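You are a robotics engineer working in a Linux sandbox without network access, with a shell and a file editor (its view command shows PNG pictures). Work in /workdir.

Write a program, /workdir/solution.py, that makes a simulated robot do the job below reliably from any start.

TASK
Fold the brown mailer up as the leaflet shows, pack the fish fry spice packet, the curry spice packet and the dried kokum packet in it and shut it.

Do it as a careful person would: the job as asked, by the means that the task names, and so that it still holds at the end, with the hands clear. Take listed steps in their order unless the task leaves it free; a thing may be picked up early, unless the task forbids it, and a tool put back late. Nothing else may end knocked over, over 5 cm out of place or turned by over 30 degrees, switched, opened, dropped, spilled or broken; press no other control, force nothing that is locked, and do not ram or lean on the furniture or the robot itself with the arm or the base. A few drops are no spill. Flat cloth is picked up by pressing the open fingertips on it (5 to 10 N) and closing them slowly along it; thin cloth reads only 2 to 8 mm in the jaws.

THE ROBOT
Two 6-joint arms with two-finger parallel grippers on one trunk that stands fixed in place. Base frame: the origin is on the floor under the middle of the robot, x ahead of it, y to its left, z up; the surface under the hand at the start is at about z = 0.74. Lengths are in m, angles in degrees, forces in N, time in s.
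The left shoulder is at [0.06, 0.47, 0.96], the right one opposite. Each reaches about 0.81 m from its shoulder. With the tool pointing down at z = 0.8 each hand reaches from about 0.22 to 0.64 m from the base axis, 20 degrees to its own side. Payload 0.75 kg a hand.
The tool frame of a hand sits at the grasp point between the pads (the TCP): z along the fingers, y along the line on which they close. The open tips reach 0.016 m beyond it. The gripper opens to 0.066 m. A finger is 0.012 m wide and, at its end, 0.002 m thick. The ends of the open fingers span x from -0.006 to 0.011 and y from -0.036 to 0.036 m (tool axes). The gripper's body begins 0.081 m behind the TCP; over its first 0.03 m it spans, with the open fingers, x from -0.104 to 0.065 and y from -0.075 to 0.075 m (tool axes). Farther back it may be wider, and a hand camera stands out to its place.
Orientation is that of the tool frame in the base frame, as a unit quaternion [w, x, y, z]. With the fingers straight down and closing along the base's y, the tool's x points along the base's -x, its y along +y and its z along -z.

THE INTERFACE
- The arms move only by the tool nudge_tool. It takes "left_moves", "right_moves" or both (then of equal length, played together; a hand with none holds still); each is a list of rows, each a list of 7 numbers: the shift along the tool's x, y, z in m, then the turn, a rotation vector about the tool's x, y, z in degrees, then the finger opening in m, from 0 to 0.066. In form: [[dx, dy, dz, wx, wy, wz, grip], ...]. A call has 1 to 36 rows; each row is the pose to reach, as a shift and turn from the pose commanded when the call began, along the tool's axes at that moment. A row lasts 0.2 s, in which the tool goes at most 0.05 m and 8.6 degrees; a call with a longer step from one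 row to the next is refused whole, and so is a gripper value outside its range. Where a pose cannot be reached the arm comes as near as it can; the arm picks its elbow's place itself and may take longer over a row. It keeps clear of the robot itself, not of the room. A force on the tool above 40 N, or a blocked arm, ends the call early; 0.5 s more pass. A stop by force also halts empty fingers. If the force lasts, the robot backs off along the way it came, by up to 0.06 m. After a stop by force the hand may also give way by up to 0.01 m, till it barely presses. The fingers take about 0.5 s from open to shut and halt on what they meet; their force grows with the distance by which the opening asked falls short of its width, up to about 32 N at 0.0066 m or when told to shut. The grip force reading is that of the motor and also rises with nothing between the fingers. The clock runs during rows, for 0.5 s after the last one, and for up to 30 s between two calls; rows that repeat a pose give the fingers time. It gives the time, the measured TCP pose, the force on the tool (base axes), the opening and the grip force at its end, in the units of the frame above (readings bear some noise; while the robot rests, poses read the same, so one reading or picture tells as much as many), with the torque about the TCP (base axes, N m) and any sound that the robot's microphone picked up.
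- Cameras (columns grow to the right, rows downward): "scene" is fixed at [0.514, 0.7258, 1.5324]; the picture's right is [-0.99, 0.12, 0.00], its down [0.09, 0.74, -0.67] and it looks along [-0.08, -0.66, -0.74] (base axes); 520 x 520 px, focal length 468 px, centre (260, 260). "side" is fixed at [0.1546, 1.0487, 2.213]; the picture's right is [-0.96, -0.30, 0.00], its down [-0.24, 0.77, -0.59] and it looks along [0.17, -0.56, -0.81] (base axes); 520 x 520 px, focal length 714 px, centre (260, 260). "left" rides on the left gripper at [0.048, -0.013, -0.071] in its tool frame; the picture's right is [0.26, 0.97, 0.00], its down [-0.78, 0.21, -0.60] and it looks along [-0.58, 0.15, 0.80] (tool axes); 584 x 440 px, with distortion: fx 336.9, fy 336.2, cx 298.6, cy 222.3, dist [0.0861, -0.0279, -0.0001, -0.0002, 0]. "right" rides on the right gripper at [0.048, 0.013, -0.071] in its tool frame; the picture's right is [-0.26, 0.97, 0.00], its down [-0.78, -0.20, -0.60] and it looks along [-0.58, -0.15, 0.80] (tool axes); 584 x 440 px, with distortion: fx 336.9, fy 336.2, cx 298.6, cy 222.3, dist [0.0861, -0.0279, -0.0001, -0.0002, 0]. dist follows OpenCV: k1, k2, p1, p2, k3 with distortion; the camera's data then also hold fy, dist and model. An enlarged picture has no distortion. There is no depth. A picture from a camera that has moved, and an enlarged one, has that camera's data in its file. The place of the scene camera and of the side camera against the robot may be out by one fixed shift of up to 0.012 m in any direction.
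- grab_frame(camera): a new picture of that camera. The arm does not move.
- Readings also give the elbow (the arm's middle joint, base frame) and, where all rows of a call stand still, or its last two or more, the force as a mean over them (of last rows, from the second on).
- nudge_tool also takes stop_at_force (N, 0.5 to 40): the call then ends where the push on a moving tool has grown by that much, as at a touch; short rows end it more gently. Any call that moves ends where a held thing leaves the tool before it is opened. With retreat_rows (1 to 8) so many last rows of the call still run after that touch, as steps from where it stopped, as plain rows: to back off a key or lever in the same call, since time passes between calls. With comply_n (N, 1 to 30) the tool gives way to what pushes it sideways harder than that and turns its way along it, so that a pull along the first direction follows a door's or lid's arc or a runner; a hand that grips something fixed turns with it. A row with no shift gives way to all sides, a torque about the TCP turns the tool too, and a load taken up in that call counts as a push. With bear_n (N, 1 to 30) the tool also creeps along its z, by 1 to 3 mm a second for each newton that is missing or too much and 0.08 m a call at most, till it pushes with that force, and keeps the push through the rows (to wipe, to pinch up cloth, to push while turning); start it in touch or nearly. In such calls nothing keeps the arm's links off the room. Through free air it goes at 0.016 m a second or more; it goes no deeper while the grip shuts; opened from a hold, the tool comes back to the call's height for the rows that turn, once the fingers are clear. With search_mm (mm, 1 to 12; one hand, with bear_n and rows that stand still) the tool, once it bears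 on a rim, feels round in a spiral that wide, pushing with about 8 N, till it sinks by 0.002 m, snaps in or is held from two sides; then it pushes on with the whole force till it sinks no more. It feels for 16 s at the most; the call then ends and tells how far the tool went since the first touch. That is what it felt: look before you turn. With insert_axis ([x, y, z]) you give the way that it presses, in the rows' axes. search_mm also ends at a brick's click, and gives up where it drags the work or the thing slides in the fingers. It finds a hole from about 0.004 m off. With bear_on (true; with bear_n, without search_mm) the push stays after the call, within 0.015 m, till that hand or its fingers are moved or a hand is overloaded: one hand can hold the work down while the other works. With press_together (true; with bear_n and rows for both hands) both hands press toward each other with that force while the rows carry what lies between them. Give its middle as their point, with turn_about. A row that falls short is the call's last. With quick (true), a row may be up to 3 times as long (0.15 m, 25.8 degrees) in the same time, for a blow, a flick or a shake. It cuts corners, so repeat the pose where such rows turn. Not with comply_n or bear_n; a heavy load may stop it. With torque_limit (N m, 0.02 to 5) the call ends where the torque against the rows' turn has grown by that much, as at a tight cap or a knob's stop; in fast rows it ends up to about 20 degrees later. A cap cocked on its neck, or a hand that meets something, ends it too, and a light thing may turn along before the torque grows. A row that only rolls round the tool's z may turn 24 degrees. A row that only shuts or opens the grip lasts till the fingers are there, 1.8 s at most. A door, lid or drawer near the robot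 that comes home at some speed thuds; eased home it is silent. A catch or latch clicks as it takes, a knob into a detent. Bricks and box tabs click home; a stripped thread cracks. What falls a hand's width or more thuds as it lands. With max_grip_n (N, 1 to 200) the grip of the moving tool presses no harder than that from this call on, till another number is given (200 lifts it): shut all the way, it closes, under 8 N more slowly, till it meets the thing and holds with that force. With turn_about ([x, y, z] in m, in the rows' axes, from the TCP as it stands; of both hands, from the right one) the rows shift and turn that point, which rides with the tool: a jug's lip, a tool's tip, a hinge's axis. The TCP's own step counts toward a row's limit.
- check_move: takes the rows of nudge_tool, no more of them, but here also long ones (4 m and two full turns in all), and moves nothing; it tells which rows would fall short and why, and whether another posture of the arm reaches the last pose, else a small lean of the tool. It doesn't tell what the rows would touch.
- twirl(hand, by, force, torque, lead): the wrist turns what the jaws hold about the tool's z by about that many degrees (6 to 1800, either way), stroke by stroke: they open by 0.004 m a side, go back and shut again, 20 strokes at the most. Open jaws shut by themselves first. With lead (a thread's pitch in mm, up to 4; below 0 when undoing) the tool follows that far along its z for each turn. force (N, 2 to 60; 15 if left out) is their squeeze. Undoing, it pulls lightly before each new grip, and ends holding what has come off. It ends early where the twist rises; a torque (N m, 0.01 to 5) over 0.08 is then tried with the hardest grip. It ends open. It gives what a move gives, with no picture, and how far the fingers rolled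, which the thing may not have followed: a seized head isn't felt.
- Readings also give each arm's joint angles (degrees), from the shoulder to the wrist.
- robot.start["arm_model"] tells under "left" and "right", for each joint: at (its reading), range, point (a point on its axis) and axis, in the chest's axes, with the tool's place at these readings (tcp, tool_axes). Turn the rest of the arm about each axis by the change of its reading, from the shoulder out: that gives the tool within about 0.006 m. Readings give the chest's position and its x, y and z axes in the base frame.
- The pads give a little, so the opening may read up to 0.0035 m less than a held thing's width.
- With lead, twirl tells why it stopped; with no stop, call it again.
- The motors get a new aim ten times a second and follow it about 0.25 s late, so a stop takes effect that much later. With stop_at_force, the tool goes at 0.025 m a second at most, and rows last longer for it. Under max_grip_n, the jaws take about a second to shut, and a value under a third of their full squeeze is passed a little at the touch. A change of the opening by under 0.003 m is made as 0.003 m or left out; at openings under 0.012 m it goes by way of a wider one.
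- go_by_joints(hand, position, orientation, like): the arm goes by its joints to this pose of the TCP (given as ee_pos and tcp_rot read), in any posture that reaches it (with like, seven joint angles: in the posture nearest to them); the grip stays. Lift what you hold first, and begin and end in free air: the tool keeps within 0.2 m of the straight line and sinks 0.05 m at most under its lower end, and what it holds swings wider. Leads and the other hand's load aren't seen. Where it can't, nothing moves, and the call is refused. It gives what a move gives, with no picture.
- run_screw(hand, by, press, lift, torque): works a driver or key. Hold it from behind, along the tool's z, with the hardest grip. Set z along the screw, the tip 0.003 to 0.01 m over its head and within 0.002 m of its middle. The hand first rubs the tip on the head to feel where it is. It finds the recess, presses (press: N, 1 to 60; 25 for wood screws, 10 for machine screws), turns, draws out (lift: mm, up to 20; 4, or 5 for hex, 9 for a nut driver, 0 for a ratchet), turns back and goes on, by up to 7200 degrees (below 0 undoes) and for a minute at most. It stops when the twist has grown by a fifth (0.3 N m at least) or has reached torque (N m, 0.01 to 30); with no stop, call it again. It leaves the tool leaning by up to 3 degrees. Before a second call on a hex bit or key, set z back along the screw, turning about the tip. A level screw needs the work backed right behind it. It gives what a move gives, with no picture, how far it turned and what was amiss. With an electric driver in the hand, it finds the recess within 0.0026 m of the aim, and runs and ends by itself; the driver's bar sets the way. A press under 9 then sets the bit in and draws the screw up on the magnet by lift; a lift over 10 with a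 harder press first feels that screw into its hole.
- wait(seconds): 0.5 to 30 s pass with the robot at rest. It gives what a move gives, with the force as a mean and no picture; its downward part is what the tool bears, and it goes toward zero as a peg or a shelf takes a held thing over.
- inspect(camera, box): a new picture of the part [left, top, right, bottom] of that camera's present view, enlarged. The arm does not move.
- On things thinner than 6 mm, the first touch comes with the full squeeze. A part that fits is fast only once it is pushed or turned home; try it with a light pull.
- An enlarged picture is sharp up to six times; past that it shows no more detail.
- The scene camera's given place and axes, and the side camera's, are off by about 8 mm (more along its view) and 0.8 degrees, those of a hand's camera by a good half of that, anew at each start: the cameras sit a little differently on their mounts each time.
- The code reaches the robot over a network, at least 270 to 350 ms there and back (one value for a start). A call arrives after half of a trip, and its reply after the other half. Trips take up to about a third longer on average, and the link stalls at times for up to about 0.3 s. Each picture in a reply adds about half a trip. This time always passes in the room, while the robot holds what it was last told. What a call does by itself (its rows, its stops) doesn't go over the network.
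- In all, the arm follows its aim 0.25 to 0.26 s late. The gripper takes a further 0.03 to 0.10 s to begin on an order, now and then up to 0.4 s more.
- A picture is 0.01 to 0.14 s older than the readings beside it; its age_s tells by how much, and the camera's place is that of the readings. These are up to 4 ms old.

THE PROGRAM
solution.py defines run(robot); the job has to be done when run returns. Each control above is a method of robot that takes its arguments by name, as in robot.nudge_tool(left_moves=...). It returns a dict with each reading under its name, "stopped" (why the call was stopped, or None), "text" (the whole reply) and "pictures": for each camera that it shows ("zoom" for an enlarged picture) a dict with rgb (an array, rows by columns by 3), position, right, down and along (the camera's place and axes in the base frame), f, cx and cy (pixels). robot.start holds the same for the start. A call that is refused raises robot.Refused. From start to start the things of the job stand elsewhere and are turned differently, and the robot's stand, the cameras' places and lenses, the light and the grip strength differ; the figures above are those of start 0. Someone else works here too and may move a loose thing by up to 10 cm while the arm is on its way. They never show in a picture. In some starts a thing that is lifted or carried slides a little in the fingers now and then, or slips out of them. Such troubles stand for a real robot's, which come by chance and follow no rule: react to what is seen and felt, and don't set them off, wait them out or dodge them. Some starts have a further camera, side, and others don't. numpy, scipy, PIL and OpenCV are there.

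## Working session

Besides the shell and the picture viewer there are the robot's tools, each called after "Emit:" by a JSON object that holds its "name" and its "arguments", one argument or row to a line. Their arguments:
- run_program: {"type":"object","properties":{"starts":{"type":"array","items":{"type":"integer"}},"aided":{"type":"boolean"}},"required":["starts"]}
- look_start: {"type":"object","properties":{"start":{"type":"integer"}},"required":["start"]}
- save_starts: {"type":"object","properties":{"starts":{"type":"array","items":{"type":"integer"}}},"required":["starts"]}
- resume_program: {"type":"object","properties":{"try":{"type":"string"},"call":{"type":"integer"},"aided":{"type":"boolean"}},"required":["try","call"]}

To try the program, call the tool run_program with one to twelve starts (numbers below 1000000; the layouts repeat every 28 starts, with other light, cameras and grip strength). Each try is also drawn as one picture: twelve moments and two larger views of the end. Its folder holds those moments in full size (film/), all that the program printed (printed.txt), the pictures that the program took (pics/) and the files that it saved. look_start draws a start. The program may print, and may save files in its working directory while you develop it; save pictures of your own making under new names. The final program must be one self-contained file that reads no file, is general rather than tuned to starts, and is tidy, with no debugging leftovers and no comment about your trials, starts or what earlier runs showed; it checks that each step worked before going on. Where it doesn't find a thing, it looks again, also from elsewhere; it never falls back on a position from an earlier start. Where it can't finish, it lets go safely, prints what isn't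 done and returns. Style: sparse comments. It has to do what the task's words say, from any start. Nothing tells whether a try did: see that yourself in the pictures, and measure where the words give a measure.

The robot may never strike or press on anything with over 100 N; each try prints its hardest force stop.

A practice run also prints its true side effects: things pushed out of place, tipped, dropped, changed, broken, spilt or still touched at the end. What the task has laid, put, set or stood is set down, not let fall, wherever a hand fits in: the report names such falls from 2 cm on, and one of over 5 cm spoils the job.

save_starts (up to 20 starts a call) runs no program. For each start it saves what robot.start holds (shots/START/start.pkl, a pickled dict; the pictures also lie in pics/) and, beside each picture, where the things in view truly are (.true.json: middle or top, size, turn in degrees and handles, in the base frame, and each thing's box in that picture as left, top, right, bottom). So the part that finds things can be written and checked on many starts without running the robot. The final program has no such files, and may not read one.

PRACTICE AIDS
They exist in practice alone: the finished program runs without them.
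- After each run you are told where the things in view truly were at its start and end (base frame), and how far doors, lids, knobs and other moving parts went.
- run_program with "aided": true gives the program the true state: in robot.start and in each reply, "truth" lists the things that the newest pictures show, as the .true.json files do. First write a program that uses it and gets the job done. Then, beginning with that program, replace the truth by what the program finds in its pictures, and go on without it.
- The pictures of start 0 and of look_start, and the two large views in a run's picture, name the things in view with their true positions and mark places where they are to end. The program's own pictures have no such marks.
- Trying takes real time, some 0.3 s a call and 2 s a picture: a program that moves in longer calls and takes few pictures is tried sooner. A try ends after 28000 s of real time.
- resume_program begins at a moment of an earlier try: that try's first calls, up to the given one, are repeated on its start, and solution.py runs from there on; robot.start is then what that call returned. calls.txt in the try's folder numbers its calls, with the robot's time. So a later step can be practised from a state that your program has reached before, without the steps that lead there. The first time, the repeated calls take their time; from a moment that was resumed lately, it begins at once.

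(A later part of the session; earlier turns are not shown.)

```bash
cd /workdir; cat src/a_core.py src/b_model.py
```

```text
"""Folds a roll-end mailer, packs three packets into it and shuts it."""
import re
from itertools import product

import cv2
import numpy as np
from scipy.linalg import block_diag
from scipy.ndimage import gaussian_filter1d, minimum_filter1d
from scipy.optimize import least_squares
from scipy.spatial.transform import Rotation

TABLE = 0.74
OPEN = 0.066
TIP = np.array([0.0028, 0, 0.016])
UP = np.array([0.0, 0.0, 1.0])


class Trouble(Exception):
    """A step that could not be done."""


def rot(vector):
    return cv2.Rodrigues(np.asarray(vector, float))[0]


def rotvec(matrix):
    return Rotation.from_matrix(matrix).as_rotvec()


def rot_y(degrees):
    c, s = np.cos(np.radians(degrees)), np.sin(np.radians(degrees))
    return np.array([[c, 0, s], [0, 1, 0], [-s, 0, c]])


def rot_z(degrees):
    c, s = np.cos(np.radians(degrees)), np.sin(np.radians(degrees))
    return np.array([[c, -s, 0], [s, c, 0], [0, 0, 1]])


def tool(heading, tilt=0, roll=0):
    """Tool axes: the fingers lean out of the vertical by tilt, towards heading."""
    return rot_z(heading) @ rot_y(180 - tilt) @ rot_z(roll)


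def lowest(axes):
    """How far a fingertip's lowest corner lies under its middle."""
    return np.abs(axes[2, :2]) @ [0.0047, 0.002]


def clear_of_stand(p, axes):
    """Whether the gripper's body keeps off the robot's stand."""
    corners = p + np.array(list(product((-0.03, 0.06), (-0.075, 0.075), (-0.081, -0.115)))) @ axes.T
    return np.maximum(corners[:, 0] - 0.175, corners[:, 2] - 0.835).min() > 0


def between(a, b, step, turn):
    """Poses (position, axes, opening) after a, up to b, in even steps."""
    w = rotvec(a[1].T @ b[1])
    n = int(np.ceil(max(1, np.linalg.norm(b[0] - a[0]) / step, np.degrees(np.linalg.norm(w)) / turn)))
    return [(a[0] + (b[0] - a[0]) * t, a[1] @ rot(w * t), a[2] + (b[2] - a[2]) * t)
            for t in np.arange(1, n + 1) / n]


# ---------------------------------------------------------------- arms

class Arm:
    """One arm, with its sag, joint friction and softness allowed for."""

    UPPER, BEND, FORE, HAND = 0.30594, 11.31, 0.3, 0.1996
    LOW = np.array([-172, -100, 5, -172, 8, -172])
    HIGH = np.array([172, 68, 175, 172, 123, 172])
    STIFFNESS = np.array([1.1, 5.5, 4.3, 1.0, 1.0, 0.2])

    def __init__(self, rig, name):
        self.rig, self.name = rig, name
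        self.side = 1 if name == 'left' else -1
        self.shoulder = np.array([0.06, 0.47 * self.side, 0.96])
        self.error = np.zeros(9)
        self.way = np.zeros(6)
        self.reset(min(OPEN, self.width()))

    def reset(self, grip):
        self.sent, self.aim = (*self.reading(), grip), (*self.read(), grip)
        self.q = self.strained = self.joints()
        self.push, self.unsure = np.zeros(3), True

    def reading(self):
        w, x, y, z = self.rig.state[self.name + '_tcp_rot']
        return np.array(self.rig.state[self.name + '_ee_pos']), Rotation.from_quat([x, y, z, w]).as_matrix()

    def read(self, error=None):
        """Where the tool truly is, given the errors of the six joint readings and of the shoulder's place."""
        error = self.error if error is None else error
        p, axes = self.reading()
        (a, plain), (b, true) = self.links(self.joints())[:2], self.links(self.joints() + error[:6])[:2]
        return p + b - a + error[6:], true @ plain.T @ axes

    def tip(self, finger=0):
        """Where one fingertip, or the middle between both, truly is."""
        p, axes = self.read()
        return p + axes @ (TIP + [0, self.side * finger * self.width() / 2, 0])

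    def joints(self):
        return np.delete(self.rig.state[self.name + '_joint angles'], 2)

    def width(self):
        return self.rig.state[self.name + '_width']

    def force(self):
        return np.array(self.rig.state[self.name + '_contact_force'])

    def links(self, q):
        """Tool position and axes, and each joint's point and axis."""
        waist = rot_z(-self.side * q[0])
        upper = waist @ rot_y(q[1])
        fore = upper @ rot_y(q[2])
        rolled = fore @ rot_z(-self.side * q[3])
        axes = rolled @ rot_y(q[4]) @ rot_z(-self.side * q[5])
        elbow = self.shoulder + upper @ [0.06, 0, 0.3]
        wrist = elbow + fore[:, 2] * self.FORE
        points = np.array([self.shoulder, self.shoulder, elbow, wrist, wrist, wrist])
        spins = np.array([-self.side * UP, waist[:, 1], waist[:, 1], -self.side * fore[:, 2],
                          rolled[:, 1], -self.side * axes[:, 2]])
        return wrist + axes[:, 2] * self.HAND, axes, points, spins

    def solve(self, p, axes, slack=0):
        """Joint readings for a true tool pose, or None; the last joint may stay short by slack."""
        d = p - self.error[6:] - axes[:, 2] * self.HAND - self.shoulder
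        span = np.linalg.norm(d)
        if not 0.12 < span < self.UPPER + self.FORE - 0.006:
            return None
        heading = np.degrees(np.arctan2(d[1], d[0]))
        slope = np.degrees(np.arccos(d[2] / span))
        upper, fore = (np.degrees(np.arccos((a * a + span * span - b * b) / (2 * a * span)))
                       for a, b in ((self.UPPER, self.FORE), (self.FORE, self.UPPER)))
        lift = slope - upper - self.BEND
        m = (rot_z(heading) @ rot_y(slope + fore)).T @ axes
        a, b, c = np.degrees([np.arctan2(m[1, 2], m[0, 2]), np.arccos(np.clip(m[2, 2], -1, 1)),
                              np.arctan2(m[2, 1], -m[2, 0])])
        q = np.array([-self.side * heading, lift, slope + fore - lift, -self.side * a, b, -self.side * c])
        q -= self.error[:6]
        q[5] = np.clip(q[5], -170, 170) if abs(q[5]) < 170 + slack else q[5]
        return q if np.all((q > self.LOW) & (q < self.HIGH)) else None

    def nearest(self, p, axes):
        """Joint readings for a pose, with the tool leaning a little about its tip where that is needed to reach."""
        tip = p + axes @ TIP
        spin = np.cross(axes[:, 2], tip - self.shoulder)
        for lean in np.arange(0, 12, 0.5):
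            leaning = rot(spin * np.radians(lean) / np.linalg.norm(spin)) @ axes
            q = self.solve(tip - leaning @ TIP, leaning, 9)
            if q is not None:
                if lean or abs(q[5]) == 170: say('LEAN', self.name, lean, q[5].round(), tip.round(2))  #dev
                return q
        raise Trouble(f'the {self.name} hand cannot reach {p.round(2)}')

    def pointing(self, tip):
        """A pose for dragging with the shut fingers; near the shoulder they lean back, or friction wedges them down."""
        out = (tip - self.shoulder)[:2]
        tilt = np.interp(np.linalg.norm(out), (0.38, 0.5, 0.72), (-12, 14, 40))
        axes = tool(np.degrees(np.arctan2(out[1], out[0])), tilt)
        return tip - axes @ TIP, axes, 0.0

    def viewing(self, point, heading, slant, distance):
        """Pose from which the hand's camera sees a point between the open fingers."""
        axes = tool(heading, slant - 27)
        camera, sight = np.array([[0.048, -0.013 * self.side, -0.071], [-0.455, 0.117 * self.side, 0.883]])
        p = point - axes @ (camera + sight * distance)
        wrist = p - axes[:, 2] * self.HAND - self.shoulder
        out = np.linalg.norm(wrist[:2])
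        excess = 1 - np.clip(out, 0.165, np.sqrt(0.58 ** 2 - wrist[2] ** 2)) / out
        return p - wrist * [excess, excess, 0], axes, OPEN

    def command(self, pose, push):
        """The pose to ask for so that the arm rests at pose and pushes with push."""
        q = self.nearest(*pose[:2])
        p, _, points, spins = self.links(q)
        lever = np.cross(spins, p - points)
        strained = q + lever @ push / self.STIFFNESS
        self.way = np.clip(self.way + (strained - self.strained) / 0.1, -1, 1)
        self.q, self.strained = q, strained
        elbow, wrist, hand = (np.hypot(*(x - self.shoulder)[:2]) for x in (points[2], points[3], p))
        load = 0.4 * elbow + 0.4 * wrist + 0.2 * hand
        sag = np.array([0, 3.35 * load, 1.35 * (0.7 * wrist + 0.3 * hand - elbow),
                        -1.5 * lever[3, 2], -lever[4, 2], 0])
        friction = np.array([0.15, 0.05 + 2 * load, 0.43, 0.18, 0.2, 0.18])
        return (*self.links(strained - sag + friction * self.way)[:2], pose[2])

    def rows(self, poses, push=(0, 0, 0), step=0.035, turn=7.5, dwell=0):
        """Rows through the poses; the push goes over evenly into the new one."""
        path = [self.aim]
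        for pose in poses:
            path += between(path[-1], pose, step, turn)
        quick = 3 if step > 0.05 else 1
        rows = [self.sent]
        for i, pose in enumerate(path[1:], 1):
            now = self.push + (np.array(push) - self.push) * i / (len(path) - 1)
            rows += between(rows[-1], self.command(pose, now), 0.049 * quick, 8.5 * quick)
        self.aim, self.sent, self.push = path[-1], rows[-1], np.array(push, float)
        return rows[1:] + rows[-1:] * round(dwell / 0.2)

    def go(self, *poses, **options):
        self.rig.go({self: poses}, **options)

    def settle(self):
        """Work off an error that friction has left, by stepping aside and back."""
        error = self.read()[0] - self.aim[0]
        if np.linalg.norm(error) > 0.002:
            self.go(self.shifted(-error * 0.005 / np.linalg.norm(error)), self.aim, step=0.003)

    def grip(self, opening, force=200):
        move = self.sent, self.rows([self.shifted(grip=opening)], self.push, dwell=0.4)
        self.rig.play({self: move}, max_grip_n=force)

    def shifted(self, shift=(0, 0, 0), grip=None):
        return self.aim[0] + shift, self.aim[1], self.aim[2] if grip is None else grip

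    def route(self, pose):
        """Poses on the straight way in joint space to a pose."""
        goal = self.nearest(*pose[:2])
        n = int(np.abs(goal - self.q).max() / 17) + 1
        poses = []
        for t in np.arange(1, n + 1) / n:
            p, axes = self.links(self.q + (goal - self.q) * t + self.error[:6])[:2]
            p += self.error[6:]
            p[2] = max(p[2], min(pose[0][2], self.aim[0][2]))
            poses.append((p, axes, pose[2]))
        return poses

    def travel(self, pose):
        self.rig.travel({self: pose})

    def jump(self, pose):
        """Go by joints, after which the commanded pose is known exactly."""
        p, axes, _ = self.command(pose, np.zeros(3))
        x, y, z, w = map(float, Rotation.from_matrix(axes).as_quat())
        self.rig.call('go_by_joints', hand=self.name, position=p.tolist(), orientation=[w, x, y, z],
                      like=np.insert(self.q, 2, 0).tolist())
        self.sent, self.aim, self.push = (p, axes, self.aim[2]), (*pose[:2], self.aim[2]), np.zeros(3)
        self.unsure = False
        self.rig.log([self])  #dev


class Rig:
    """The robot's two arms and its latest readings."""

    def __init__(self, robot):
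        self.robot, self.state = robot, robot.start
        self.left, self.right = Arm(self, 'left'), Arm(self, 'right')
        self.clicks = 0

    def call(self, control, **arguments):
        try:
            self.state = getattr(self.robot, control)(**arguments)
        except self.robot.Refused as refusal:
            self.restart(self.left, self.right)
            raise Trouble(f'a move was refused: {refusal}') from None

    def restart(self, *stopped):
        """A stop leaves both arms slack: go on from their readings, and let the other hand press again."""
        pressing = {arm: (arm.aim, arm.push) for arm in (self.left, self.right)
                    if arm not in stopped and arm.push.any()}
        for arm in (self.left, self.right):
            arm.reset(arm.aim[2])
        for arm, (aim, push) in pressing.items():
            arm.go(aim, push=push)

    def play(self, moves, **options):
        """Play the rows of one or both arms: {arm: (pose commanded before, rows)}."""
        count = max(len(rows) for _, rows in moves.values())
        left = {arm: [start] + rows + rows[-1:] * (count - len(rows)) for arm, (start, rows) in moves.items()}
        while count > 0:
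            call = {arm.name + '_moves': [
                [*map(float, (*(axes.T @ (q - p)), *np.degrees(rotvec(axes.T @ r)), np.clip(grip, 0, OPEN)))]
                for q, r, grip in rows[:36]] for arm, ((p, axes, _), *rows) in left.items()}
            self.call('nudge_tool', **call, **options)
            self.log(moves)  #dev
            self.clicks += 'click' in self.state.get('heard', '')
            short = {arm: text for arm in left for key, text in self.state.items()
                     if arm.name + ' hand out of reach' in key}
            for arm in short:
                arm.unsure = True
            stop = self.state['stopped']
            if not stop:
                done = min([int(re.search(r'\d+', text)[0]) for text in short.values()], default=36)
                left = {arm: rows[done:] for arm, rows in left.items()}
            elif 'left the tool' in stop:
                row = int(re.search(r'row (\d+)', stop)[1])
                left = {arm: left[arm][max(1, row - 1):] if arm in left else [arm.sent] * (count + 2 - max(2, row))
                        for arm in (self.left, self.right)}
                left = {arm: [(*arm.reading(), rows[0][2])] + rows for arm, rows in left.items()}
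            else:
                self.restart(*moves)
                raise Trouble('a move was cut short')
            count = min(map(len, left.values())) - 1

    def go(self, paths, push=(0, 0, 0), **options):
        """Move one or both arms through their poses: {arm: poses}."""
        self.play({arm: (arm.sent, arm.rows(poses, push[arm] if isinstance(push, dict) else push, **options))
                   for arm, poses in paths.items()})

    def travel(self, goals):
        """Move one or both arms quickly through free air: {arm: pose}."""
        self.play({arm: (arm.sent, arm.rows(arm.route(pose), step=0.09, turn=22, dwell=0.2))
                   for arm, pose in goals.items()}, quick=True)
        for arm in goals:
            if arm.unsure or np.linalg.norm((arm.read()[0] - arm.aim[0]) / [0.009, 0.009, 0.0055]) > 1:
                note('jump', arm.name, arm.unsure, ((arm.read()[0] - arm.aim[0]) * 1e3).round())  #dev
                arm.jump(arm.aim)


# ---------------------------------------------------------------- the mailer's shape

def die_cut():
    """Panels of the flat blank: parent, a point on the crease, its axis, outline.

    The frame's origin is the middle of the base; x runs from front to back, y to the left.
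    """
    def rect(x0, x1, y0, y1):
        return [(x0, y0), (x1, y0), (x1, y1), (x0, y1)]

    panels = {
        'base': (None, None, None, rect(-0.0515, 0.0515, -0.103, 0.103)),
        'front': ('base', (-0.0515, 0), (0, 1), rect(-0.125, -0.0515, -0.1, 0.1)),
        'back': ('base', (0.0515, 0), (0, -1), rect(0.0515, 0.125, -0.1, 0.1)),
        'lid': ('back', (0.125, 0), (0, -1), rect(0.125, 0.224, -0.0924, 0.0924)),
        'tuck': ('lid', (0.224, 0), (0, -1), [(0.224, -0.088), (0.272, -0.088), (0.286, -0.082), (0.292, -0.068),
                                              (0.292, 0.068), (0.286, 0.082), (0.272, 0.088), (0.224, 0.088)]),
    }
    ear = [(0.0545, 0.1), (0.1225, 0.1), (0.1225, 0.12), (0.105, 0.148), (0.0545, 0.148)]
    for n, s in (('l', 1), ('r', -1)):
        for name, parent, outline in (
                ('fe', 'front', [(-x, y) for x, y in ear]),
                ('be', 'back', ear),
                ('out', 'base', rect(-0.053, 0.053, 0.1032, 0.1763)),
                ('top', n + 'out', rect(-0.049, 0.049, 0.1763, 0.1833)),
                ('in', n + 'top', [(-0.049, 0.1833), (0.049, 0.1833), (0.0465, 0.2555), (-0.0465, 0.2555)]),
                ('wing', 'lid', [(0.127, 0.0924), (0.217, 0.0924), (0.194, 0.156), (0.17, 0.155), (0.143, 0.126)])):
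            panels[n + name] = (parent, (0, s * outline[0][1]), (s, 0), [(x, s * y) for x, y in outline])
    return panels


PANELS = die_cut()
HALF = 0.0015
SLOT = 0.0972


def frames(angles):
    """Turn and shift of each panel, for crease angles in degrees."""
    result = {'base': (np.eye(3), UP * HALF)}
    for name, (parent, point, axis, _) in PANELS.items():
        if parent:
            axes, shift = result[parent]
            turn, point = rot(np.radians(angles.get(name, 0)) * np.array([*axis, 0])), np.array([*point, 0])
            result[name] = (axes @ turn, shift + axes @ (point - turn @ point))
    return result


def on(angles, name, x, y, z=0.0):
    """Where a point of the flat blank gets to."""
    axes, shift = frames(angles)[name]
    return axes @ [x, y, z] + shift
```

```bash
cd /workdir; sed -n 280,595p src/m_steps.py
```

```text
                             (0, np.interp(a, (50, 135), (6, 28))), np.interp(a, (70, 120), (OPEN, 0.03)), 1)
                for a in angles]
        path = [(p, axes @ rot_z(180), grip) for p, axes, grip in path]
        clear = self.towards(arm, (-0.008, 0, 0))
        arm.travel((path[0][0] + clear + UP * 0.06, *path[0][1:]))
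        arm.go((path[0][0] + clear, *path[0][1:]), step=0.02)
        self.right.go(self.right.aim, push=self.towards(arm, (-4, 0, -18)))
        arm.go(*path, step=0.003, dwell=5)
        self.mark('front held')  #dev
        self.right.go(self.right.aim, push=-UP * 18)
        back = path[max(0, np.searchsorted(angles, 66) - 1):][::-1]
        arm.go(*back, (back[-1][0] + clear + UP * 0.07, *back[-1][1:]), step=0.02)
        self.scene.expect(15, lfe=5, rfe=-5)
        self.look(arm, (-0.02, 0.03, 0.04), -100, 45, 0.3, front=(15, 40, 60, 80))

    def front_wall(self):
        self.doubts = dict(front=(0, 20, 50, 78))
        sweeps = 0
        for _ in range(7):
            if self.folded:
                break
            self.bring(self.WORK, 2)
            if self.scene.angles['front'] > (70 if sweeps < 2 else 58):
                break
            if self.scene.angles['front'] < 11:
                self.lift_front()
            else:
                self.sweep_front()
                sweeps += 1
        else:
            raise Trouble('the front wall does not stay up')
        self.step_aside()
        zoom(self)  #dev

    def hold_front(self):
        """Keep the front wall upright and the mailer down with the right hand."""
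        arm, lean = self.right, (-90, 45, 0)
        self.look(self.left, (0, 0.07, 0.03), -80, 50, 0.27)
        p, axes, grip = self.at(arm, on(self.scene.angles, 'front', -0.107, 0.065), lean, 0.05)
        arm.travel((p - 0.05 * axes[:, 2], axes, grip))
        arm.go((p, axes, grip))
        pose = self.at(arm, (-0.0515, 0.065, 0.056), lean)
        arm.go(pose, step=0.004, dwell=0.6)
        self.mark('front pinched %.1f' % (arm.width() * 1e3))  #dev
        if not 0.001 < arm.width() < 0.006:
            raise Trouble('the front wall is not in the grip')
        arm.go(pose, push=-UP * 10)
        self.scene.expect(3, front=88)
        self.scene.expect_pose()
        self.look(self.left)

    def fold_in(self, arm, crease, axes, finger, radii, force):
        """Push a side flap round its crease with one finger and pinch it flat; tell whether both layers were felt."""
        def pose(inside, outside, grip, finger):
            return self.at(arm, crease + axes @ [inside, outside, 0], axes @ tool(-90, 50, 0), grip, finger)

        def station(angle, radius, gap):
            c, s = np.cos(np.radians(angle)), np.sin(np.radians(angle))
            inside = radius * s - 0.004 * c
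            return pose(finger * inside, radius * c + 0.004 * s, max(0, inside + gap), finger)

        angles = (-45, -10, 20, 45, 70, 90, 110, 135)
        path = [station(a, np.interp(a, (45, 110), radii), 0.014) for a in angles[:-1]]
        path.append(station(angles[-1], radii[1] - 0.005, 0.008))
        out = self.towards(arm, (0, 0.05, 0.02))
        arm.travel((path[0][0] + out, *path[0][1:]))
        first, rows = arm.sent, []
        for a, stop in zip(angles, path):
            way = self.towards(arm, axes @ rot_z(-finger * a) @ [finger, 0, 0])
            rows += arm.rows([stop], way * np.interp(a, (-10, 45, 90, 135), (0, force, force, 0)), step=0.012)
        self.rig.play({arm: (first, rows)})
        arm.go(pose(finger * 0.0015, -0.016, 0.0, 0), step=0.006, dwell=1)
        self.mark('flap pinched %.1f' % (arm.width() * 1e3))  #dev
        double = 0.0028 < arm.width() < 0.008
        arm.go(*path[:4:-1], (path[5][0] + out, *path[5][1:]), step=0.012)
        self.mark('flap free')  #dev
        return double

    def fold_ear(self, arm, name, *view):
        end, self.doubts = 1 if name[1] == 'b' else -1, {name: (-10, 40, 90)}
        for tried in range(3):
            felt = self.fold_in(arm, np.array([end * 0.0515, 0.1, 0.014]), np.eye(3), -end, (0.036, 0.03), 2.2)
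            self.look(arm, *view, **({name: (94,)} if felt else self.doubts))
            if felt or tried == 2 and self.scene.angles[name] > 86:
                return self.folded.add(name)
        raise Trouble(f'an ear on the {arm.name} does not fold in')

    def left_ears(self):
        for name in ('lfe', 'lbe'):
            if name not in self.folded:
                self.fold_ear(self.left, name, (0, 0.09, 0.03), -80, 40, 0.25)

    def rolling(self, arm, *stations):
        """Poses that lead an inner wall through stations (outer wall, knee, tilt, opening, depth)."""
        return [self.pushing(arm, {'lout': out, 'ltop': knee / 4, 'lin': knee * 3 / 4}, 'lin', (-0.018, 0.2555), depth,
                             (-90, tilt), grip, -1, 6) for out, knee, tilt, grip, depth in stations]

    def under(self, arm, y, z):
        return self.at(arm, (-0.018, y, z), tool(-90, 42, -90))

    def astride(self, arm, y, z, grip=0.0, finger=0):
        return self.at(arm, (-0.018, y, z), rot_y(-6) @ tool(-90, 0, -90), grip, finger)

    def roll_over(self, arm, *lead_in):
        """Roll a side wall over its ears, ending with the fingers astride it.

        The finger bears near the knee at first and slides out from there, so that both of the knee's creases bend.
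        """
        outer, top, inner = (self.scene.angles[arm.name[0] + name] for name in ('out', 'top', 'in'))
        if outer > 35 and top + inner > 55:
            path = [self.at(arm, on({'lout': out}, 'lout', -0.018, 0.166, -0.005),
                            rot_y(-6) @ tool(-90, min(45, 90 - out), -90), OPEN, 1) for out in (38, 50, 70, 88)]
            path.insert(0, (path[0][0] + self.towards(arm, (0, 0.05, 0.05)), *path[0][1:]))
        else:
            path = [*lead_in, *self.rolling(
                arm, (45, 28, 42, 0, 0.045), (60, 35, 42, 0, 0.045), (75, 45, 35, 0, 0.045), (88, 50, 25, 0.02, 0.05),
                (90, 65, 15, 0.05, 0.05), (90, 82, 5, OPEN, 0.036), (90, 100, 0, OPEN, 0.026))]
        path += self.rolling(arm, (90, 120, 0, 0.056, 0.024), (90, 140, 0, 0.044, 0.024), (90, 160, 0, 0.028, 0.024))
        arm.travel(path[0])
        arm.go(*path[1:], step=0.012)
        self.mark('rolled')  #dev

    def fork(self, arm, upper, lower, height):
        """Pose with one fingertip on a side wall's top and the other against its inner wall."""
        across = np.array([0.042, upper - lower, 0.022])
        width = np.linalg.norm(across)
        y = across / width
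        z = rot(y * np.radians(25)) @ np.cross(y, [0, -1, 0])
        z /= np.linalg.norm(z)
        return self.at(arm, (0.034, upper, height), np.column_stack([np.cross(y, z), y, z]), width, 1)

    def drag_home(self, arm):
        """Pinch a rolled wall low down, then push its inner wall outward and drag it down with one fingertip."""
        arm.go(self.astride(arm, 0.1, 0.03, 0.04), self.astride(arm, 0.1, 0.013, 0.04), step=0.008)
        arm.go(self.astride(arm, 0.1, 0.014), dwell=0.6)
        self.m(arm, 'pinched')  #dev
        if not 0.006 < arm.width() < 0.013:
            raise Trouble(f'the {arm.name} side wall is not rolled over')
        offset = np.clip((arm.read()[0] - arm.aim[0]) @ self.towards(arm, (0, 1, 0)), -0.003, 0.007)
        arm.go(self.astride(arm, 0.0955 + offset, 0.02, 0.02, -1), step=0.003)
        arm.go(self.astride(arm, 0.099 + offset, 0.02, 0.02, -1), push=self.towards(arm, (0, 3, 0)), step=0.001)
        self.m(arm, 'pushed')  #dev
        arm.go(self.astride(arm, 0.099 + offset, 0.012, 0.02, -1), push=self.towards(arm, (0, 3, -4)), step=0.001)
        self.m(arm, 'dragged')  #dev
        arm.go(self.astride(arm, 0.09 + offset, 0.014, 0.02, -1), self.astride(arm, 0.09, 0.03, 0.02, -1),
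               self.astride(arm, 0.09, 0.06, 0.05, -1), step=0.012)
        return offset

    def press_home(self, arm, offset):
        """Press a rolled wall's top down while the other finger holds its inner wall closed."""
        def push(outward, down):
            return self.towards(arm, (0, outward, -down))

        hover = self.fork(arm, 0.103 + offset, 0.091 + offset, 0.089)
        arm.go(hover, push=push(3.5, 0), step=0.012)
        self.m(arm, 'hover')  #dev
        arm.go(self.fork(arm, 0.103 + offset, 0.091 + offset, 0.081), push=push(4, 4), step=0.002)
        self.m(arm, 'landed')  #dev
        for lower in (0.0925 + offset, 0.0955 + offset):
            arm.go(self.fork(arm, 0.1 + offset, lower, 0.08), push=push(4, 5), step=0.001, turn=2)
            self.m(arm, 'closed')  #dev
            arm.go(self.fork(arm, 0.1 + offset, lower, 0.075), push=push(7, 24), step=0.0008, dwell=0.4)
            self.m(arm, 'pressed')  #dev
            if self.rig.clicks or arm.tip(1)[2] < TABLE + 0.07:
                break
        arm.go(hover, step=0.004)
        arm.go(self.astride(arm, 0.09, 0.06, 0.05, -1), step=0.012)

    def m(self, arm, t):  #dev
        R = rot_z(-self.scene.pose[2]); o = self.place([0, 0, 0])  #dev
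        self.mark('%s up %s low %s F %s click %d' % (t, (R @ (arm.tip(1) - o) * 1e3).round(1), (R @ (arm.tip(-1) - o) * 1e3).round(1), arm.force().round(), self.rig.clicks))  #dev

    def latch(self, arm):
        """Work a rolled wall's tab into its slot, until it clicks."""
        self.rig.clicks = 0
        for _ in range(3):
            self.press_home(arm, self.drag_home(arm))
            if self.rig.clicks:
                angles = {'out': 89.7, 'top': 90, 'in': 89.5, 'fe': 89.5, 'be': 89.5}
                self.scene.lock(front=89.7, back=90, **{arm.name[0] + name: angle for name, angle in angles.items()})
                return
        raise Trouble(f'the {arm.name} side wall does not latch')

    def side_states(self, arm):
        """How a side flap may stand when the work on it has broken off."""
        names = [arm.name[0] + name for name in ('out', 'top', 'in')]
        states = np.array([(0, 0, 0), (0, 6, 10), (28, 8, 6), (48, 30, 20), (48, 25, 72), (50, 46, 62), (90, 75, 105)])
        unlike = np.abs(states - [self.scene.angles[name] for name in names]).sum(1)
        return dict(zip(names, states[np.argsort(-unlike)].T))

    def straighten_back(self):
        """Draw a sagging back wall forward, or its ear props the side wall up."""
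        back, lid, wing = (self.scene.angles[name] for name in ('back', 'lid', 'lwing'))
        self.lead(self.by_wing((back, lid, wing), (96, lid, wing)), 1, self.by_wing((86, lid, wing)))
        self.scene.expect(3, back=83)
        self.look(self.left, (0, 0.16, 0.02), -60, 40, 0.28)

    def left_side(self):
        arm, self.doubts = self.left, self.side_states(self.left)
        self.look(arm, (0, 0.16, 0.02), -60, 40, 0.28, **self.doubts)
        if self.scene.angles['back'] < 81.5:
            self.straighten_back()
        flat = sum(self.scene.angles[name] for name in self.doubts) < 8
        if flat and not self.lift_flap(['ltop', 'lin'], (-0.026, 0.2555), 0.0757, 41, 8, tries=4):
            raise Trouble('the left flap stays flat on the table')
        self.roll_over(arm, *(self.under(arm, *point) for point in (
            (0.275, 0.07), (0.27, 0.02), (0.262, 0.005), (0.247, 0.005), (0.235, 0.012), (0.222, 0.04))))

    def left_latch(self):
        self.latch(self.left)
        self.left.go(self.left.shifted(UP * 0.04), self.left.shifted(self.towards(self.left, (0, 0.04, 0.06))))
        self.right.go(self.right.shifted(grip=0.03))
        self.right.go(self.right.shifted(-0.09 * self.right.aim[1][:, 2]))

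    def take_wall(self):
        """Take the mailer by its finished left wall."""
        arm = self.left
        self.look(arm, (0, 0, 0.03), -70, 35, 0.3)
        arm.travel(self.astride(arm, 0.1, 0.11, 0.036))
        arm.go(self.astride(arm, 0.1, 0.04, 0.036), step=0.015)
        arm.go(self.astride(arm, 0.1, 0.04), dwell=0.4)
        self.mark('wall held %.1f' % (arm.width() * 1e3))  #dev
        if not 0.005 < arm.width() < 0.013:
            raise Trouble('the left wall is not in the grip')
        self.held = arm.read()[0] - arm.aim[0]
        self.carry(self.scene.pose)

    def carry(self, goal, tip=0):
        """Move the mailer by its left wall to goal, and stand it there or tip it on its left edge."""
        arm, start, edge = self.left, self.scene.pose, np.array([0, 0.1045, 0])
        turn = rot([-np.radians(tip), 0, 0])
        point = edge + turn @ ([-0.018, 0.1, 0.04] - edge) + UP * self.held[2]
        path = []
        for pose in np.linspace(start, goal, 4)[1:]:
            self.scene.expect_pose(pose)
            path.append(self.at(arm, point, turn @ rot_y(-6) @ tool(-90, 0, -90)))
        if tip or np.any(goal != start):
            arm.go(*[(p + UP * 0.002, *rest) for p, *rest in path], step=0.015, turn=3, dwell=0.2)
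        if not tip:
            arm.go(path[-1], push=-UP * 8, step=0.002)
        self.mark('carried')  #dev

    def put_home(self):
        """Bring the mailer, by its left wall, to where both hands reach it well."""
        if not self.near(self.HOME, 2):
            self.right.travel(self.park(self.right))
            if not self.left.push.any():
                self.take_wall()
            self.carry(self.HOME)
            self.left.go(self.left.shifted(grip=0.036))
            self.leave(self.left, height=0.07)
            self.look(self.left, (0, -0.04, 0.04), -80, 40, 0.3)

    def raise_right(self):
        """Tip the mailer so that a finger gets under its right flap, and bend that up."""
        arm = self.right
        self.look(arm, (0, 0.13, 0.02), -80, 55, 0.27)
        self.carry(self.scene.pose, 12)
        arm.travel(self.under(arm, 0.28, 0.08))
        arm.go(*(self.under(arm, *point) for point in ((0.265, 0.024), (0.232, 0.022), (0.228, 0.046))), step=0.012)
        self.mark('under')  #dev
        self.carry(self.scene.pose)
        path = self.rolling(arm, (30, 14, 42, 0, 0.03), (45, 25, 42, 0, 0.03), (60, 45, 42, 0, 0.03))
        arm.go(*path, step=0.012, dwell=0.6)
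        self.mark('raised')  #dev
        arm.go(*path[1::-1], self.under(arm, 0.27, 0.08), step=0.02)
        self.scene.expect(8, rtop=2, rin=15)
        self.look(arm, (0, 0.14, 0.04), -40, 50, 0.28, rout=(0, 30))
        if self.scene.angles['rout'] > 10:
            self.folded.add('rout')

    def right_ears(self):
        if 'rout' not in self.folded:
            self.take_wall()
            view = (0, 0.09, 0.03), -70, 55, 0.25
            for name, goal in (('rfe', (0.376, 0.24, -4)), ('rbe', (0.355, 0.237, -7))):
                self.carry(np.array(goal))
                if name not in self.folded:
                    self.look(self.right, *view)
                    self.fold_ear(self.right, name, *view)

    def right_flap(self):
        self.doubts = self.side_states(self.right)
        for _ in range(3):
            if 'rout' not in self.folded:
                self.raise_right()
        if 'rout' not in self.folded:
            raise Trouble('the right flap stays flat on the table')

    def hold_wall(self, arm, *view, **guesses):
        """Hook a finger over a finished side wall and press on it."""
        ahead = -0.027 if self.scene.angles[arm.name[0] + 'wing'] > 50 else -0.012
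        self.hold(arm, (ahead, 0.085, 0.073), (-75, 55, 0), *view, force=12, **guesses)

    def right_side(self):
        self.doubts = self.side_states(self.right)
        self.put_home()
        self.hold_wall(self.left, (0, 0.1, 0.04), -40, 45, 0.28, **self.doubts)
        arm, now = self.right, self.scene.angles
        (p, *rest), = self.rolling(arm, (min(now['rout'], 35), min(now['rtop'] + now['rin'], 20), 42, 0, 0.03))
        self.roll_over(arm, *((p + self.towards(arm, (0, y, z)), *rest) for y, z in ((0.07, 0.07), (0.015, 0), (0, 0))))

    def right_latch(self):
        self.latch(self.right)
        self.left.go(self.left.aim, push=-UP * 17, dwell=0.6)
        self.mark('firm')  #dev
        self.leave(self.left, self.right, height=0.07)
        zoom(self)  #dev

    def glance(self, point, *view):
        """Look at a part of the table with the right hand and remember the packets there."""
        self.right.travel(self.right.viewing(np.array(point), *view))
        self.scene.snap(self.right)
        fits = {name: self.scene.packet(name, TABLE + 0.012) for name in PACKETS if name not in self.packed}
        self.spots.update({name: spot for name, (spot, share) in fits.items()
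                           if share > (0.7 if name in self.spots else 0.45)})
```

```bash
cd /workdir; cat src/d_packets.py src/n_run.py src/z_dev.py mk.sh; sed -n 215,385p src/c_sight.py
```

```text
# ---------------------------------------------------------------- the packets

PACKETS = {'fish fry': (1.15, 0.1), 'curry': (0.15, 1.6), 'dried kokum': (0.45, -0.6)}
PACKET = np.array([0.1, 0.056, 0.016])
CORNERS = np.array([(x, y, z) for x in (-0.5, 0.5) for y in (-0.5, 0.5) for z in (-0.5, 0.5)]) * PACKET


def packet_outlines(picture, name, strength):
    """Outline pixels of the largest patches that have a packet's colour."""
    chroma = -np.diff(picture.logs, axis=2)
    chroma -= np.median(chroma[picture.free > 0.5], 0)
    colour = np.array(PACKETS[name])
    along, aside = (chroma @ way / (colour @ colour) for way in (colour, colour[::-1] * [1, -1]))
    bright = picture.logs.max(2) > np.percentile(picture.light, 75) - 1.6
    mask = ((along > strength) & (np.abs(aside) < 0.4 * along) & bright).astype(np.uint8)
    mask = cv2.medianBlur(mask, 3)
    _, labels = cv2.connectedComponents(cv2.dilate(mask, np.ones((7, 7))))
    sizes = np.bincount(labels[mask > 0], minlength=1)
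    for label in np.argsort(-sizes)[:3]:
        if sizes[label] > 150:
            hull = cv2.convexHull(cv2.findNonZero(mask * (labels == label)))
            filled = cv2.fillConvexPoly(np.zeros_like(mask), hull, 1)
            yield cv2.findContours(filled, cv2.RETR_EXTERNAL, cv2.CHAIN_APPROX_NONE)[0][0][:, 0].astype(float)


def find_packet(picture, place, axes, name, height):
    """A flat-lying packet's (x, y, z, yaw) and the share of its outline that fits."""
    best = None, 0
    for outline in (*packet_outlines(picture, name, 0.45), *packet_outlines(picture, name, 0.22)):
        flat = first = (outline - picture.centre) / picture.focal
        for _ in range(3):
            flat = flat + first - (picture.pixels(np.c_[flat, np.ones(len(flat))]) - picture.centre) / picture.focal
        rays = np.c_[flat, np.ones(len(flat))] @ axes.T
        if rays[:, 2].max() > -0.2:
            continue
        ground = place + rays * ((height - place[2]) / rays[:, 2:])
        middle, sides, yaw = cv2.minAreaRect(ground[:, :2].astype(np.float32))
        if not (0.035 < max(sides) < 0.16 and 0.1 < middle[0] < 0.85 and abs(middle[1]) < 0.7):
            continue

        def misses(x):
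            corners = picture.pixels((x[:3] + CORNERS @ rot_z(x[3]).T - place) @ axes)
            hull = corners[cv2.convexHull(corners.astype(np.float32), returnPoints=False)[:, 0]]
            edges = np.roll(hull, -1, 0) - hull
            lengths = np.linalg.norm(edges, axis=1)
            normals = edges[:, ::-1] * [1, -1] / lengths[:, None]
            return ((outline[:, None] - hull) * normals).sum(2).max(1) + 1, np.abs(edges).max(1).sum()

        for turn in (yaw, yaw + 90):
            x = least_squares(lambda x: np.r_[misses(x)[0], np.full(30, (x[2] - height) / 0.01)],
                              [*middle, height, turn], x_scale=[0.001, 0.001, 0.002, 1],
                              loss='cauchy', f_scale=1.5, max_nfev=30).x
            errors, perimeter = misses(x)
            share = (np.abs(errors) < 2.5).sum() / perimeter
            if share > best[1]:
                best = x, share
    return best


def run(robot):
    job, tasks = Job(robot), list(Job.TASKS)
    try:
        while tasks:
            job.carry_out(Job.TASKS[tasks[0]])
            tasks.pop(0)
    except Exception as trouble:
        print(f'Not done: {"; ".join(tasks)}. Reason: {trouble}.')
    for _ in range(3):
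        try:
            return job.withdraw()
        except Trouble as trouble:
            print(f'The hands are not clear yet: {trouble}.')
import pickle, sys, traceback, base64
np.set_printoptions(precision=4,suppress=True,linewidth=200)
LOG=open('log.txt','w'); NOTE=open('notes.txt','w'); SHOTS=[]; CALLS=[]; T={}; SEEN=[]; BEFORE=[]; CHECK={}
SHORT={'front wall':'front','back wall':'back','lid':'lid','tuck flap':'tuck'}
for _s in('left','right'): SHORT.update({f'{_s} {a}':_s[0]+b for a,b in(('front ear','fe'),('back ear','be'),('outer wall','out'),('wall top','top'),('inner wall','in'),('lid wing','wing'))})
KNOWN={'stopped','text','clock','chest position','chest axes','pictures','truth','stops so far'}
VARIANT=0
def say(*a): print(*a,file=LOG,flush=True)
def note(*a): say('##',*a); print(*a,file=NOTE,flush=True)
def absorb(r):
    if r.get('truth'): SEEN[:]=[]
    for t in r.get('truth') or []:
        n=t['name'].replace('brown mailer ',''); n=SHORT.get(n,n); T[n]=t; SEEN.append(n)
def tangles(): return ' '.join('%s=%.0f'%(n,T[n]['now']) for n in sorted(SEEN) if abs(T[n].get('now',0))>1.5)
def tframe():
    m=T['brown mailer']; return np.array([*m['centre'][:2],TABLE]),(m['yaw']+90+90)%180-90
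def tbox(): return '%.0f %.0f %.0f %.0f/%.0f'%(*(np.array(T['brown mailer']['centre'])-[0,0,.7415])*1e3,tframe()[1],T['brown mailer'].get('tilt',0)) if 'brown mailer' in SEEN else ''
def tfind(k): return next((t for n,t in T.items() if n.startswith(k) and n in SEEN),None)
def terr(k,x):
    t=tfind(k); return '?' if t is None else '%.0f %.0f %.0f %.0f'%(*(x[:3]-t['centre'])*1e3,(x[3]-t['yaw']+90)%180-90)
def tpack(k):
    t=tfind(k)
    if t is None or 'brown mailer' not in T: return ''
    c,y=tframe(); return 'in box %s yaw %.0f tilt %.0f'%((rot_z(-y)@(t['centre']-c)*1e3).round(),(t['yaw']-y)%180,t['tilt'])
class Spy:
    def __init__(s,robot): s.r=robot; s.start=robot.start; s.Refused=robot.Refused; s.last=robot.start; absorb(robot.start)
    def __getattr__(s,name):
        def call(**k):
            r=getattr(s.r,name)(**k); absorb(r); d={a:b for a,b in r.items() if a not in('pictures','text')}; d['call']=(name,k); CALLS.append(d)
            if 'left_ee_pos' in r: s.last=d
            for p in r.get('pictures',{}).values(): SHOTS.append(dict(cam=k.get('camera'),box=k.get('box'),pic=p,r={a:b for a,b in s.last.items() if a!='pictures'},n=len(CALLS),T={n:T[n] for n in SEEN}))
            return r
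        return call
def _log(s,arms):
    r=s.state
    for a in arms: say(len(CALLS),'%.0fs'%r['clock'],a.name[0],(a.read()[0]*1e3).round().astype(int),((a.read()[0]-a.aim[0])*1e3).round().astype(int),'F',a.force().round().astype(int),'w%.1f'%(a.width()*1e3),r['stopped'] or '',*[f'{k}: {v}' for k,v in r.items() if k not in KNOWN and not k.startswith(('left','right'))],'|',tbox(),tangles())
    for k,v in r.items():
        if 'out of reach' in k: note(len(CALLS),'REACH',k[:5],v[:150])
Rig.log=_log
def _mark(s,tag,cam=None):
    if cam: s.rig.robot.grab_frame(camera=cam)
    note(len(CALLS),tag,'|',tbox(),tangles())
Job.mark=_mark
def _report(s,arm):
    d=(s.pose-[*tframe()[0][:2],tframe()[1]])*[1e3,1e3,1] if 'brown mailer' in SEEN else s.pose*[1e3,1e3,1]; sd=np.sqrt(np.diag(s.cov))[33:]
    A=[f"{n}={a:.0f}"+(f"({T[n]['now']:.0f})" if n in SEEN else '')+('?'*int(e>3)) for (n,a),e in zip(s.angles.items(),sd) if abs(a)>2.5 or n in SEEN and abs(T[n]['now'])>2.5]
    note(len(CALLS),'look',arm.name[0],'/'.join(map(str,s.scores)),'%.0f %.0f %.1f'%tuple(d),*A)
Scene.report=_report
def zoom(job,cam='side',size=.22):
    P=job.pics; cam=cam if cam in P else 'scene'; c=P[cam]; d=job.place([0,0,.06])-c['position']; z=d@c['along']; u=c['f']*(d@c['right'])/z+c['cx']; v=c['f']*(d@c['down'])/z+c['cy']; w=min(250,c['f']*size/z)
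    u=np.clip(u,w,520-w); v=np.clip(v,w,520-w); job.rig.robot.inspect(camera=cam,box=[int(u-w),int(v-w),int(u+w),int(v+w)])
def _plain(o): return {k:v for k,v in vars(o).items() if k not in('rig','scene','left','right','picture','mounted','robot','latest')}
def checkpoint(j,name):
    st={k:v for k,v in j.rig.state.items() if k not in('pictures','text','truth','arm_model')}
    CHECK[name]=pickle.dumps(dict(n=len(CALLS),job=_plain(j),scene=_plain(j.scene),left=_plain(j.left),right=_plain(j.right),state=st,mounted=[a.name for a in j.scene.mounted]))
    pickle.dump(CHECK,open('check.pkl','wb')); note(len(CALLS),'%.0fs'%st['clock'],'>>',name)
WANT=dict(back_wall=dict(back=62),front_wall=dict(front=55),left_ears=dict(lfe=75,lbe=75),left_side=dict(lout=75),left_latch=dict(ltop=70,back=85),
          right_ears=dict(rfe=75,rbe=75),right_flap=dict(rout=8),right_side=dict(rout=75),right_latch=dict(rtop=70),fold_tuck=dict(tuck=50),left_wing=dict(lwing=85),right_wing=dict(rwing=85),shut=dict(lid=85,tuck=80))
def run(robot):
    try:
        spy=Spy(robot); skip=None; troubles=0
        if RESUME:
            c=pickle.loads(base64.b64decode(RESUME[1])); spy.start=spy.last=c['state']; j=Job(spy); skip=RESUME[0]; CALLS.extend([None]*c['n'])
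            for o,k in((j,'job'),(j.scene,'scene'),(j.left,'left'),(j.right,'right')): vars(o).update(c[k])
            j.scene.mounted={getattr(j,h) for h in c['mounted']}
        else: j=Job(spy); j.pics={k:{a:b for a,b in p.items() if a!='rgb'} for k,p in robot.start['pictures'].items()}
        for task,steps in Job.TASKS.items():
            again=''
            while True:
                try:
                    if again and task!='find the mailer': checkpoint(j,'trouble'+again); j.take_stock()
                    for f in steps:
                        if skip and f.__name__!=skip: continue
                        skip=None
                        checkpoint(j,f.__name__+again)
                        if f.__name__==STOP: return
                        f(j)
                        bad=[(n,T[n]['now']) for n,lo in WANT.get(f.__name__,{}).items() if n in SEEN and T[n]['now']<lo]
                        if bad: note('BAD',bad); zoom(j)
                        if j.rig.state['clock']>1500: raise Exception('too long')
                    break
                except Trouble as e:
                    note('TROUBLE',str(e)[:200],[(f.name,f.lineno) for f in traceback.extract_tb(e.__traceback__)][1:]); print('TROUBLE',e); zoom(j)
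                    troubles+=1; again=str(troubles)
                    if troubles>TRIES: raise
        j.withdraw(); checkpoint(j,'end'); j.rig.robot.grab_frame(camera='scene'); note('END',tbox(),tangles())
    except Exception as e:
        note('FAILED',repr(e)[:200],[(f.name,f.lineno) for f in traceback.extract_tb(e.__traceback__)][1:]); print('FAILED',repr(e)[:100])
    finally: pickle.dump(SHOTS,open('shots.pkl','wb')); pickle.dump(CALLS,open('log.pkl','wb')); pickle.dump(BEFORE,open('before.pkl','wb'))
#!/usr/bin/env python3
# ./mk.sh [stop=STAGE] [from=RUNPREFIX:CHECKPOINT[:STAGE]]
import sys,glob,pickle,base64,ast
if sys.argv[1:]==['final']:
    import re
    s=''.join(l for f in sorted(glob.glob('/workdir/src/[a-x]*.py')) for l in open(f) if not l.rstrip().endswith('#dev'))
    s=re.sub(r'\n\n\n(    def )',r'\n\n\1',s); ast.parse(s)
    assert not re.search(r'\b(note|say|zoom|mark|BEFORE|SHOTS|terr)\b|self\.m\(',s),re.findall(r'.*\b(?:note|say|zoom|mark|BEFORE|SHOTS|terr)\b.*',s)
    open('/workdir/solution.py','w').write(s); print(s.count('\n'),'lines'); sys.exit()
o=dict(a.split('=') for a in sys.argv[1:]); s=''.join(open(f).read() for f in sorted(glob.glob('/workdir/src/*.py'))); R=None
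if 'from' in o:
    r,c,*st=o['from'].split(':'); d=sorted(glob.glob(f'/workdir/runs/{r}*'))[-1]; b=pickle.load(open(d+'/check.pkl','rb'))[c]; R=((st or [c])[0],base64.b64encode(b).decode()); print('resume',d.split('/')[-1],'call',pickle.loads(b)['n'])
s+=f'TRIES={o.get("tries",2)}\nSTOP={o.get("stop")!r}\nRESUME={R!r}\n'; ast.parse(s); open('/workdir/solution.py','w').write(s)
        ends += [[(x + step, side * 0.033, 0.016) for step in (0, 0.0038)] for x in (-0.001, 0.0028)]
    ends = np.array(ends)
    back = 0.02 - ends[:, :, 2].mean(1)
    inner = np.column_stack([np.full(len(ends), 0.003), np.sign(ends[:, 0, 1]) * (0.034 + 0.2 * back), 0.016 - back])

    def rate(pixels, normals, offsets):
        light, = picture.across(pixels, normals, offsets, picture.light)
        within = ((pixels > 3) & (pixels < np.array(picture.light.shape[::-1]) - 4)).all((1, 2))
        return -drop(light, 1.0) / 0.7 * within[:, None], np.full(len(light), 60), np.full(len(light), 0.8)

    return lambda x: (lambda y: seen(y, ends), seen(x, inner), rate)


def covered(picture, axes, shifts):
    """Warmth of the unmasked pixels within the outline of panels that are given in the camera's axes."""
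    mask = np.zeros(picture.free.shape, np.uint8)
    for (_, _, _, outline), turn, shift in zip(PANELS.values(), axes, shifts):
        cv2.fillConvexPoly(mask, picture.pixels(outline @ turn[:, :2].T + shift).round().astype(np.int32), 1)
    return picture.warm[(mask * picture.free > 0.5) & (picture.light > np.percentile(picture.light, 75) - 0.6)]


def find_mailer(picture, place, axes, angles, guess, shift, turn):
    """The place and turn near a guess at which the mailer's outline best matches a picture."""
    panel, ends, out, crease = LINES
    pick = ~crease | (np.abs(np.r_[0, list(angles.values())][panel]) > 20)
    turns, shifts = (np.array(a)[panel[pick]] for a in zip(*frames(angles).values()))
    layers = np.dstack([cv2.GaussianBlur(picture.warm, (0, 0), 2), picture.free])

    def rate(pose, xs, width):
        spots = np.array([(pose[0] + x, pose[1] + y, TABLE) for x in xs for y in xs]) - place
        inner, outer = (picture.sample(layers, picture.pixels(
            (spots @ axes)[:, None] + (np.einsum('nij,nj->ni', turns, (ends.mean(1) + d * out)[pick]) + shifts)
            @ rot_z(pose[2]).T @ axes)) for d in (-width, width))
        scores = (np.clip(inner[..., 0] - outer[..., 0], -0.2, 0.2) * inner[..., 1] * outer[..., 1]).sum(1)
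        return scores.max(), (*(spots[scores.argmax()] + place)[:2], pose[2])

    def best(pose, shift, turn, width):
        return sorted((rate((*pose[:2], pose[2] + yaw), np.arange(-shift, shift + 1e-6, width), width)
                       for yaw in np.arange(-turn, turn + 1, 400 * width)), reverse=True)

    return np.array(max(best(pose, 0.012, 4, 0.004)[0] for _, pose in best(guess, shift, turn, 0.012)[:4])[1])


class Scene:
    """One joint estimate of the arms' and cameras' errors, the mailer's place and its creases' angles."""

    CREASES = list(PANELS)[1:]
    ARM = [0.4, 0.4, 0.5, 2.5, 2.5, 2.5] + [0.0025] * 3 + [0.005] * 3 + [0.005] * 3
    JITTER = [0.0008] * 3 + [0.003] * 3
    POSE = slice(30, 33)

    def __init__(self, rig):
        self.rig = rig
        self.cov = np.diag(self.ARM * 2 + [1, 1, 90] + [0.2] * len(self.CREASES)) ** 2
        self.x = np.zeros(len(self.cov))
        self.mounted, self.level, self.locked = set(), {}, set()

    @property
    def pose(self):
        return self.x[self.POSE].copy()

    @property
    def angles(self):
        return dict(zip(self.CREASES, self.x[33:]))

    def assume(self, index, value, doubt):
        self.x[index] = value
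        self.cov[index] = self.cov[:, index] = 0
        self.cov[index, index] = doubt ** 2

    def expect(self, doubt, **angles):
        for name, angle in angles.items():
            self.assume(33 + self.CREASES.index(name), angle, doubt)

    def lock(self, **angles):
        self.expect(0.7, **angles)
        self.locked.update(angles)

    def expect_pose(self, pose=None, shift=0.006, turn=2.5):
        for i, (value, doubt) in enumerate(zip(self.pose if pose is None else pose, (shift, shift, turn))):
            self.assume(30 + i, value, doubt)

    def camera(self, arm, picture):
        """Functions of the estimate: the camera's place and axes in the tool's frame and in the room."""
        p, axes = arm.reading()
        place, turned = axes.T @ (picture.place - p), axes.T @ picture.axes
        first = 0 if arm.side > 0 else 15

        def on_tool(x):
            return place + x[first + 9:first + 12], rot(x[first + 12:first + 15]) @ turned

        def in_room(x):
            (p, axes), (c, view) = arm.read(x[first:first + 9]), on_tool(x)
            jitter = np.r_[x[len(self.x):], np.zeros(6)]
            return p + axes @ c + jitter[:3], rot(jitter[3:6]) @ axes @ view

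        return on_tool, in_room

    def snap(self, arm):
        """Take a picture with the fingers open; the first ones also show how the camera sits on the hand."""
        picture = Picture(self.rig.robot.grab_frame(camera=arm.name)['pictures'][arm.name])
        on_tool, in_room = self.camera(arm, picture)

        def seen(x, points):
            place, axes = on_tool(x)
            return (points - place) @ axes

        if arm not in self.mounted:
            x, cov, score = fit(picture, finger_shape(picture, seen), self.x, self.cov)
            note(f'fingers {score:.0f}')  #dev
            if score > 25:
                self.x, self.cov = x, cov
                self.mounted.add(arm)
        for side in (1, -1):
            picture.hide(seen(self.x, np.array([finger_edge(side, front, outer, back) for front in (True, False)
                                                for outer in (True, False) for back in (0, 0.055)])))
        self.latest = picture, in_room
        return self.latest

    def packet(self, name, height):
        """Fit a packet to the latest picture."""
        picture, in_room = self.latest
        return find_packet(picture, *in_room(self.x), name, height)

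    def loosen(self):
        """Allow for the mailer having shifted and its raised panels having settled."""
        raised = [name not in self.locked and on(self.angles, name, *np.mean(PANELS[name][3], 0))[2] > 0.004
                  for name in self.CREASES]
        self.cov += np.diag(np.r_[np.zeros(30), 0.003, 0.003, 1, 3 * np.array(raised)]) ** 2

    def look(self, arm, shift=0.11, turn=28, trust=0, **guesses):
        """Fit the mailer to a new picture from this hand, and tell whether it was made out.

        It may have gone by shift and turn. Guesses give for some creases a row of angles to start from;
        the last of them is the likeliest, and is favoured by trust.
        """
        picture, in_room = self.snap(arm)
        n, fits, before = len(self.x), [], (self.x, self.cov)

        def placed(x):
            place, axes = in_room(x)
            yaw, origin = rot_z(x[32]), np.array([x[30], x[31], TABLE])
            turns, shifts = map(np.array, zip(*frames(dict(zip(self.CREASES, x[33:]))).values()))
            return axes.T @ yaw @ turns, (shifts @ yaw.T + origin - place) @ axes

        BEFORE.append(dict(x=self.x.copy(), cov=self.cov.copy(), shot=len(SHOTS) - 1, guesses=dict(guesses, shift=shift, turn=turn), level=dict(self.level)))  #dev
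        starts = [dict(zip(guesses, angles)) for angles in zip(*guesses.values())] or [{}]
        spot = find_mailer(picture, *in_room(self.x), {**self.angles, **starts[-1]}, self.pose, shift, turn)
        far = np.abs((spot - self.pose) / [0.005, 0.005, 2.5]).max() > 1
        for moved, angles in product((False, True) if far else (False,), starts):
            self.x, self.cov = (a.copy() for a in before)
            self.expect(9, **angles)
            if moved:
                self.expect_pose(spot, 0.02, 3)
            x, cov, score = fit(picture, mailer_shape(picture, placed, lambda x: x[33:n]), np.r_[self.x, np.zeros(6)],
                                block_diag(self.cov, np.diag(self.JITTER) ** 2), 25 if moved else 60)
            warmth = covered(picture, *placed(x))
            card = np.clip((warmth - self.level.get(arm.name, -np.inf)) / 0.05, -1, 1).sum() / 400
            odds = card * (arm.name in self.level) - 12 * moved + trust * (angles is starts[-1])
            fits.append((score + odds, score, x[:n], cov[:n, :n], warmth))
            fits[-1] += (getattr(picture, 'shown', None), moved)  #dev
        _, score, x, cov, warmth = max(fits, key=lambda result: result[0])[:5]
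        self.scores = ['%s%.0f' % ('m' * f[-1], f[0] - max(fits, key=lambda result: result[0])[0] + score) for f in fits]  #dev
        self.picture, self.score, picture.shown, self.card = picture, score, *max(fits, key=lambda result: result[0])[5:]  #dev
        found = score >= 24
        self.x, self.cov = (x, cov) if found else before
        if found:
            self.level[arm.name] = np.percentile(warmth, 35) - 0.085
            self.rig.left.error, self.rig.right.error = x[:9], x[15:24]
        self.report(arm)  #dev
        return found
```

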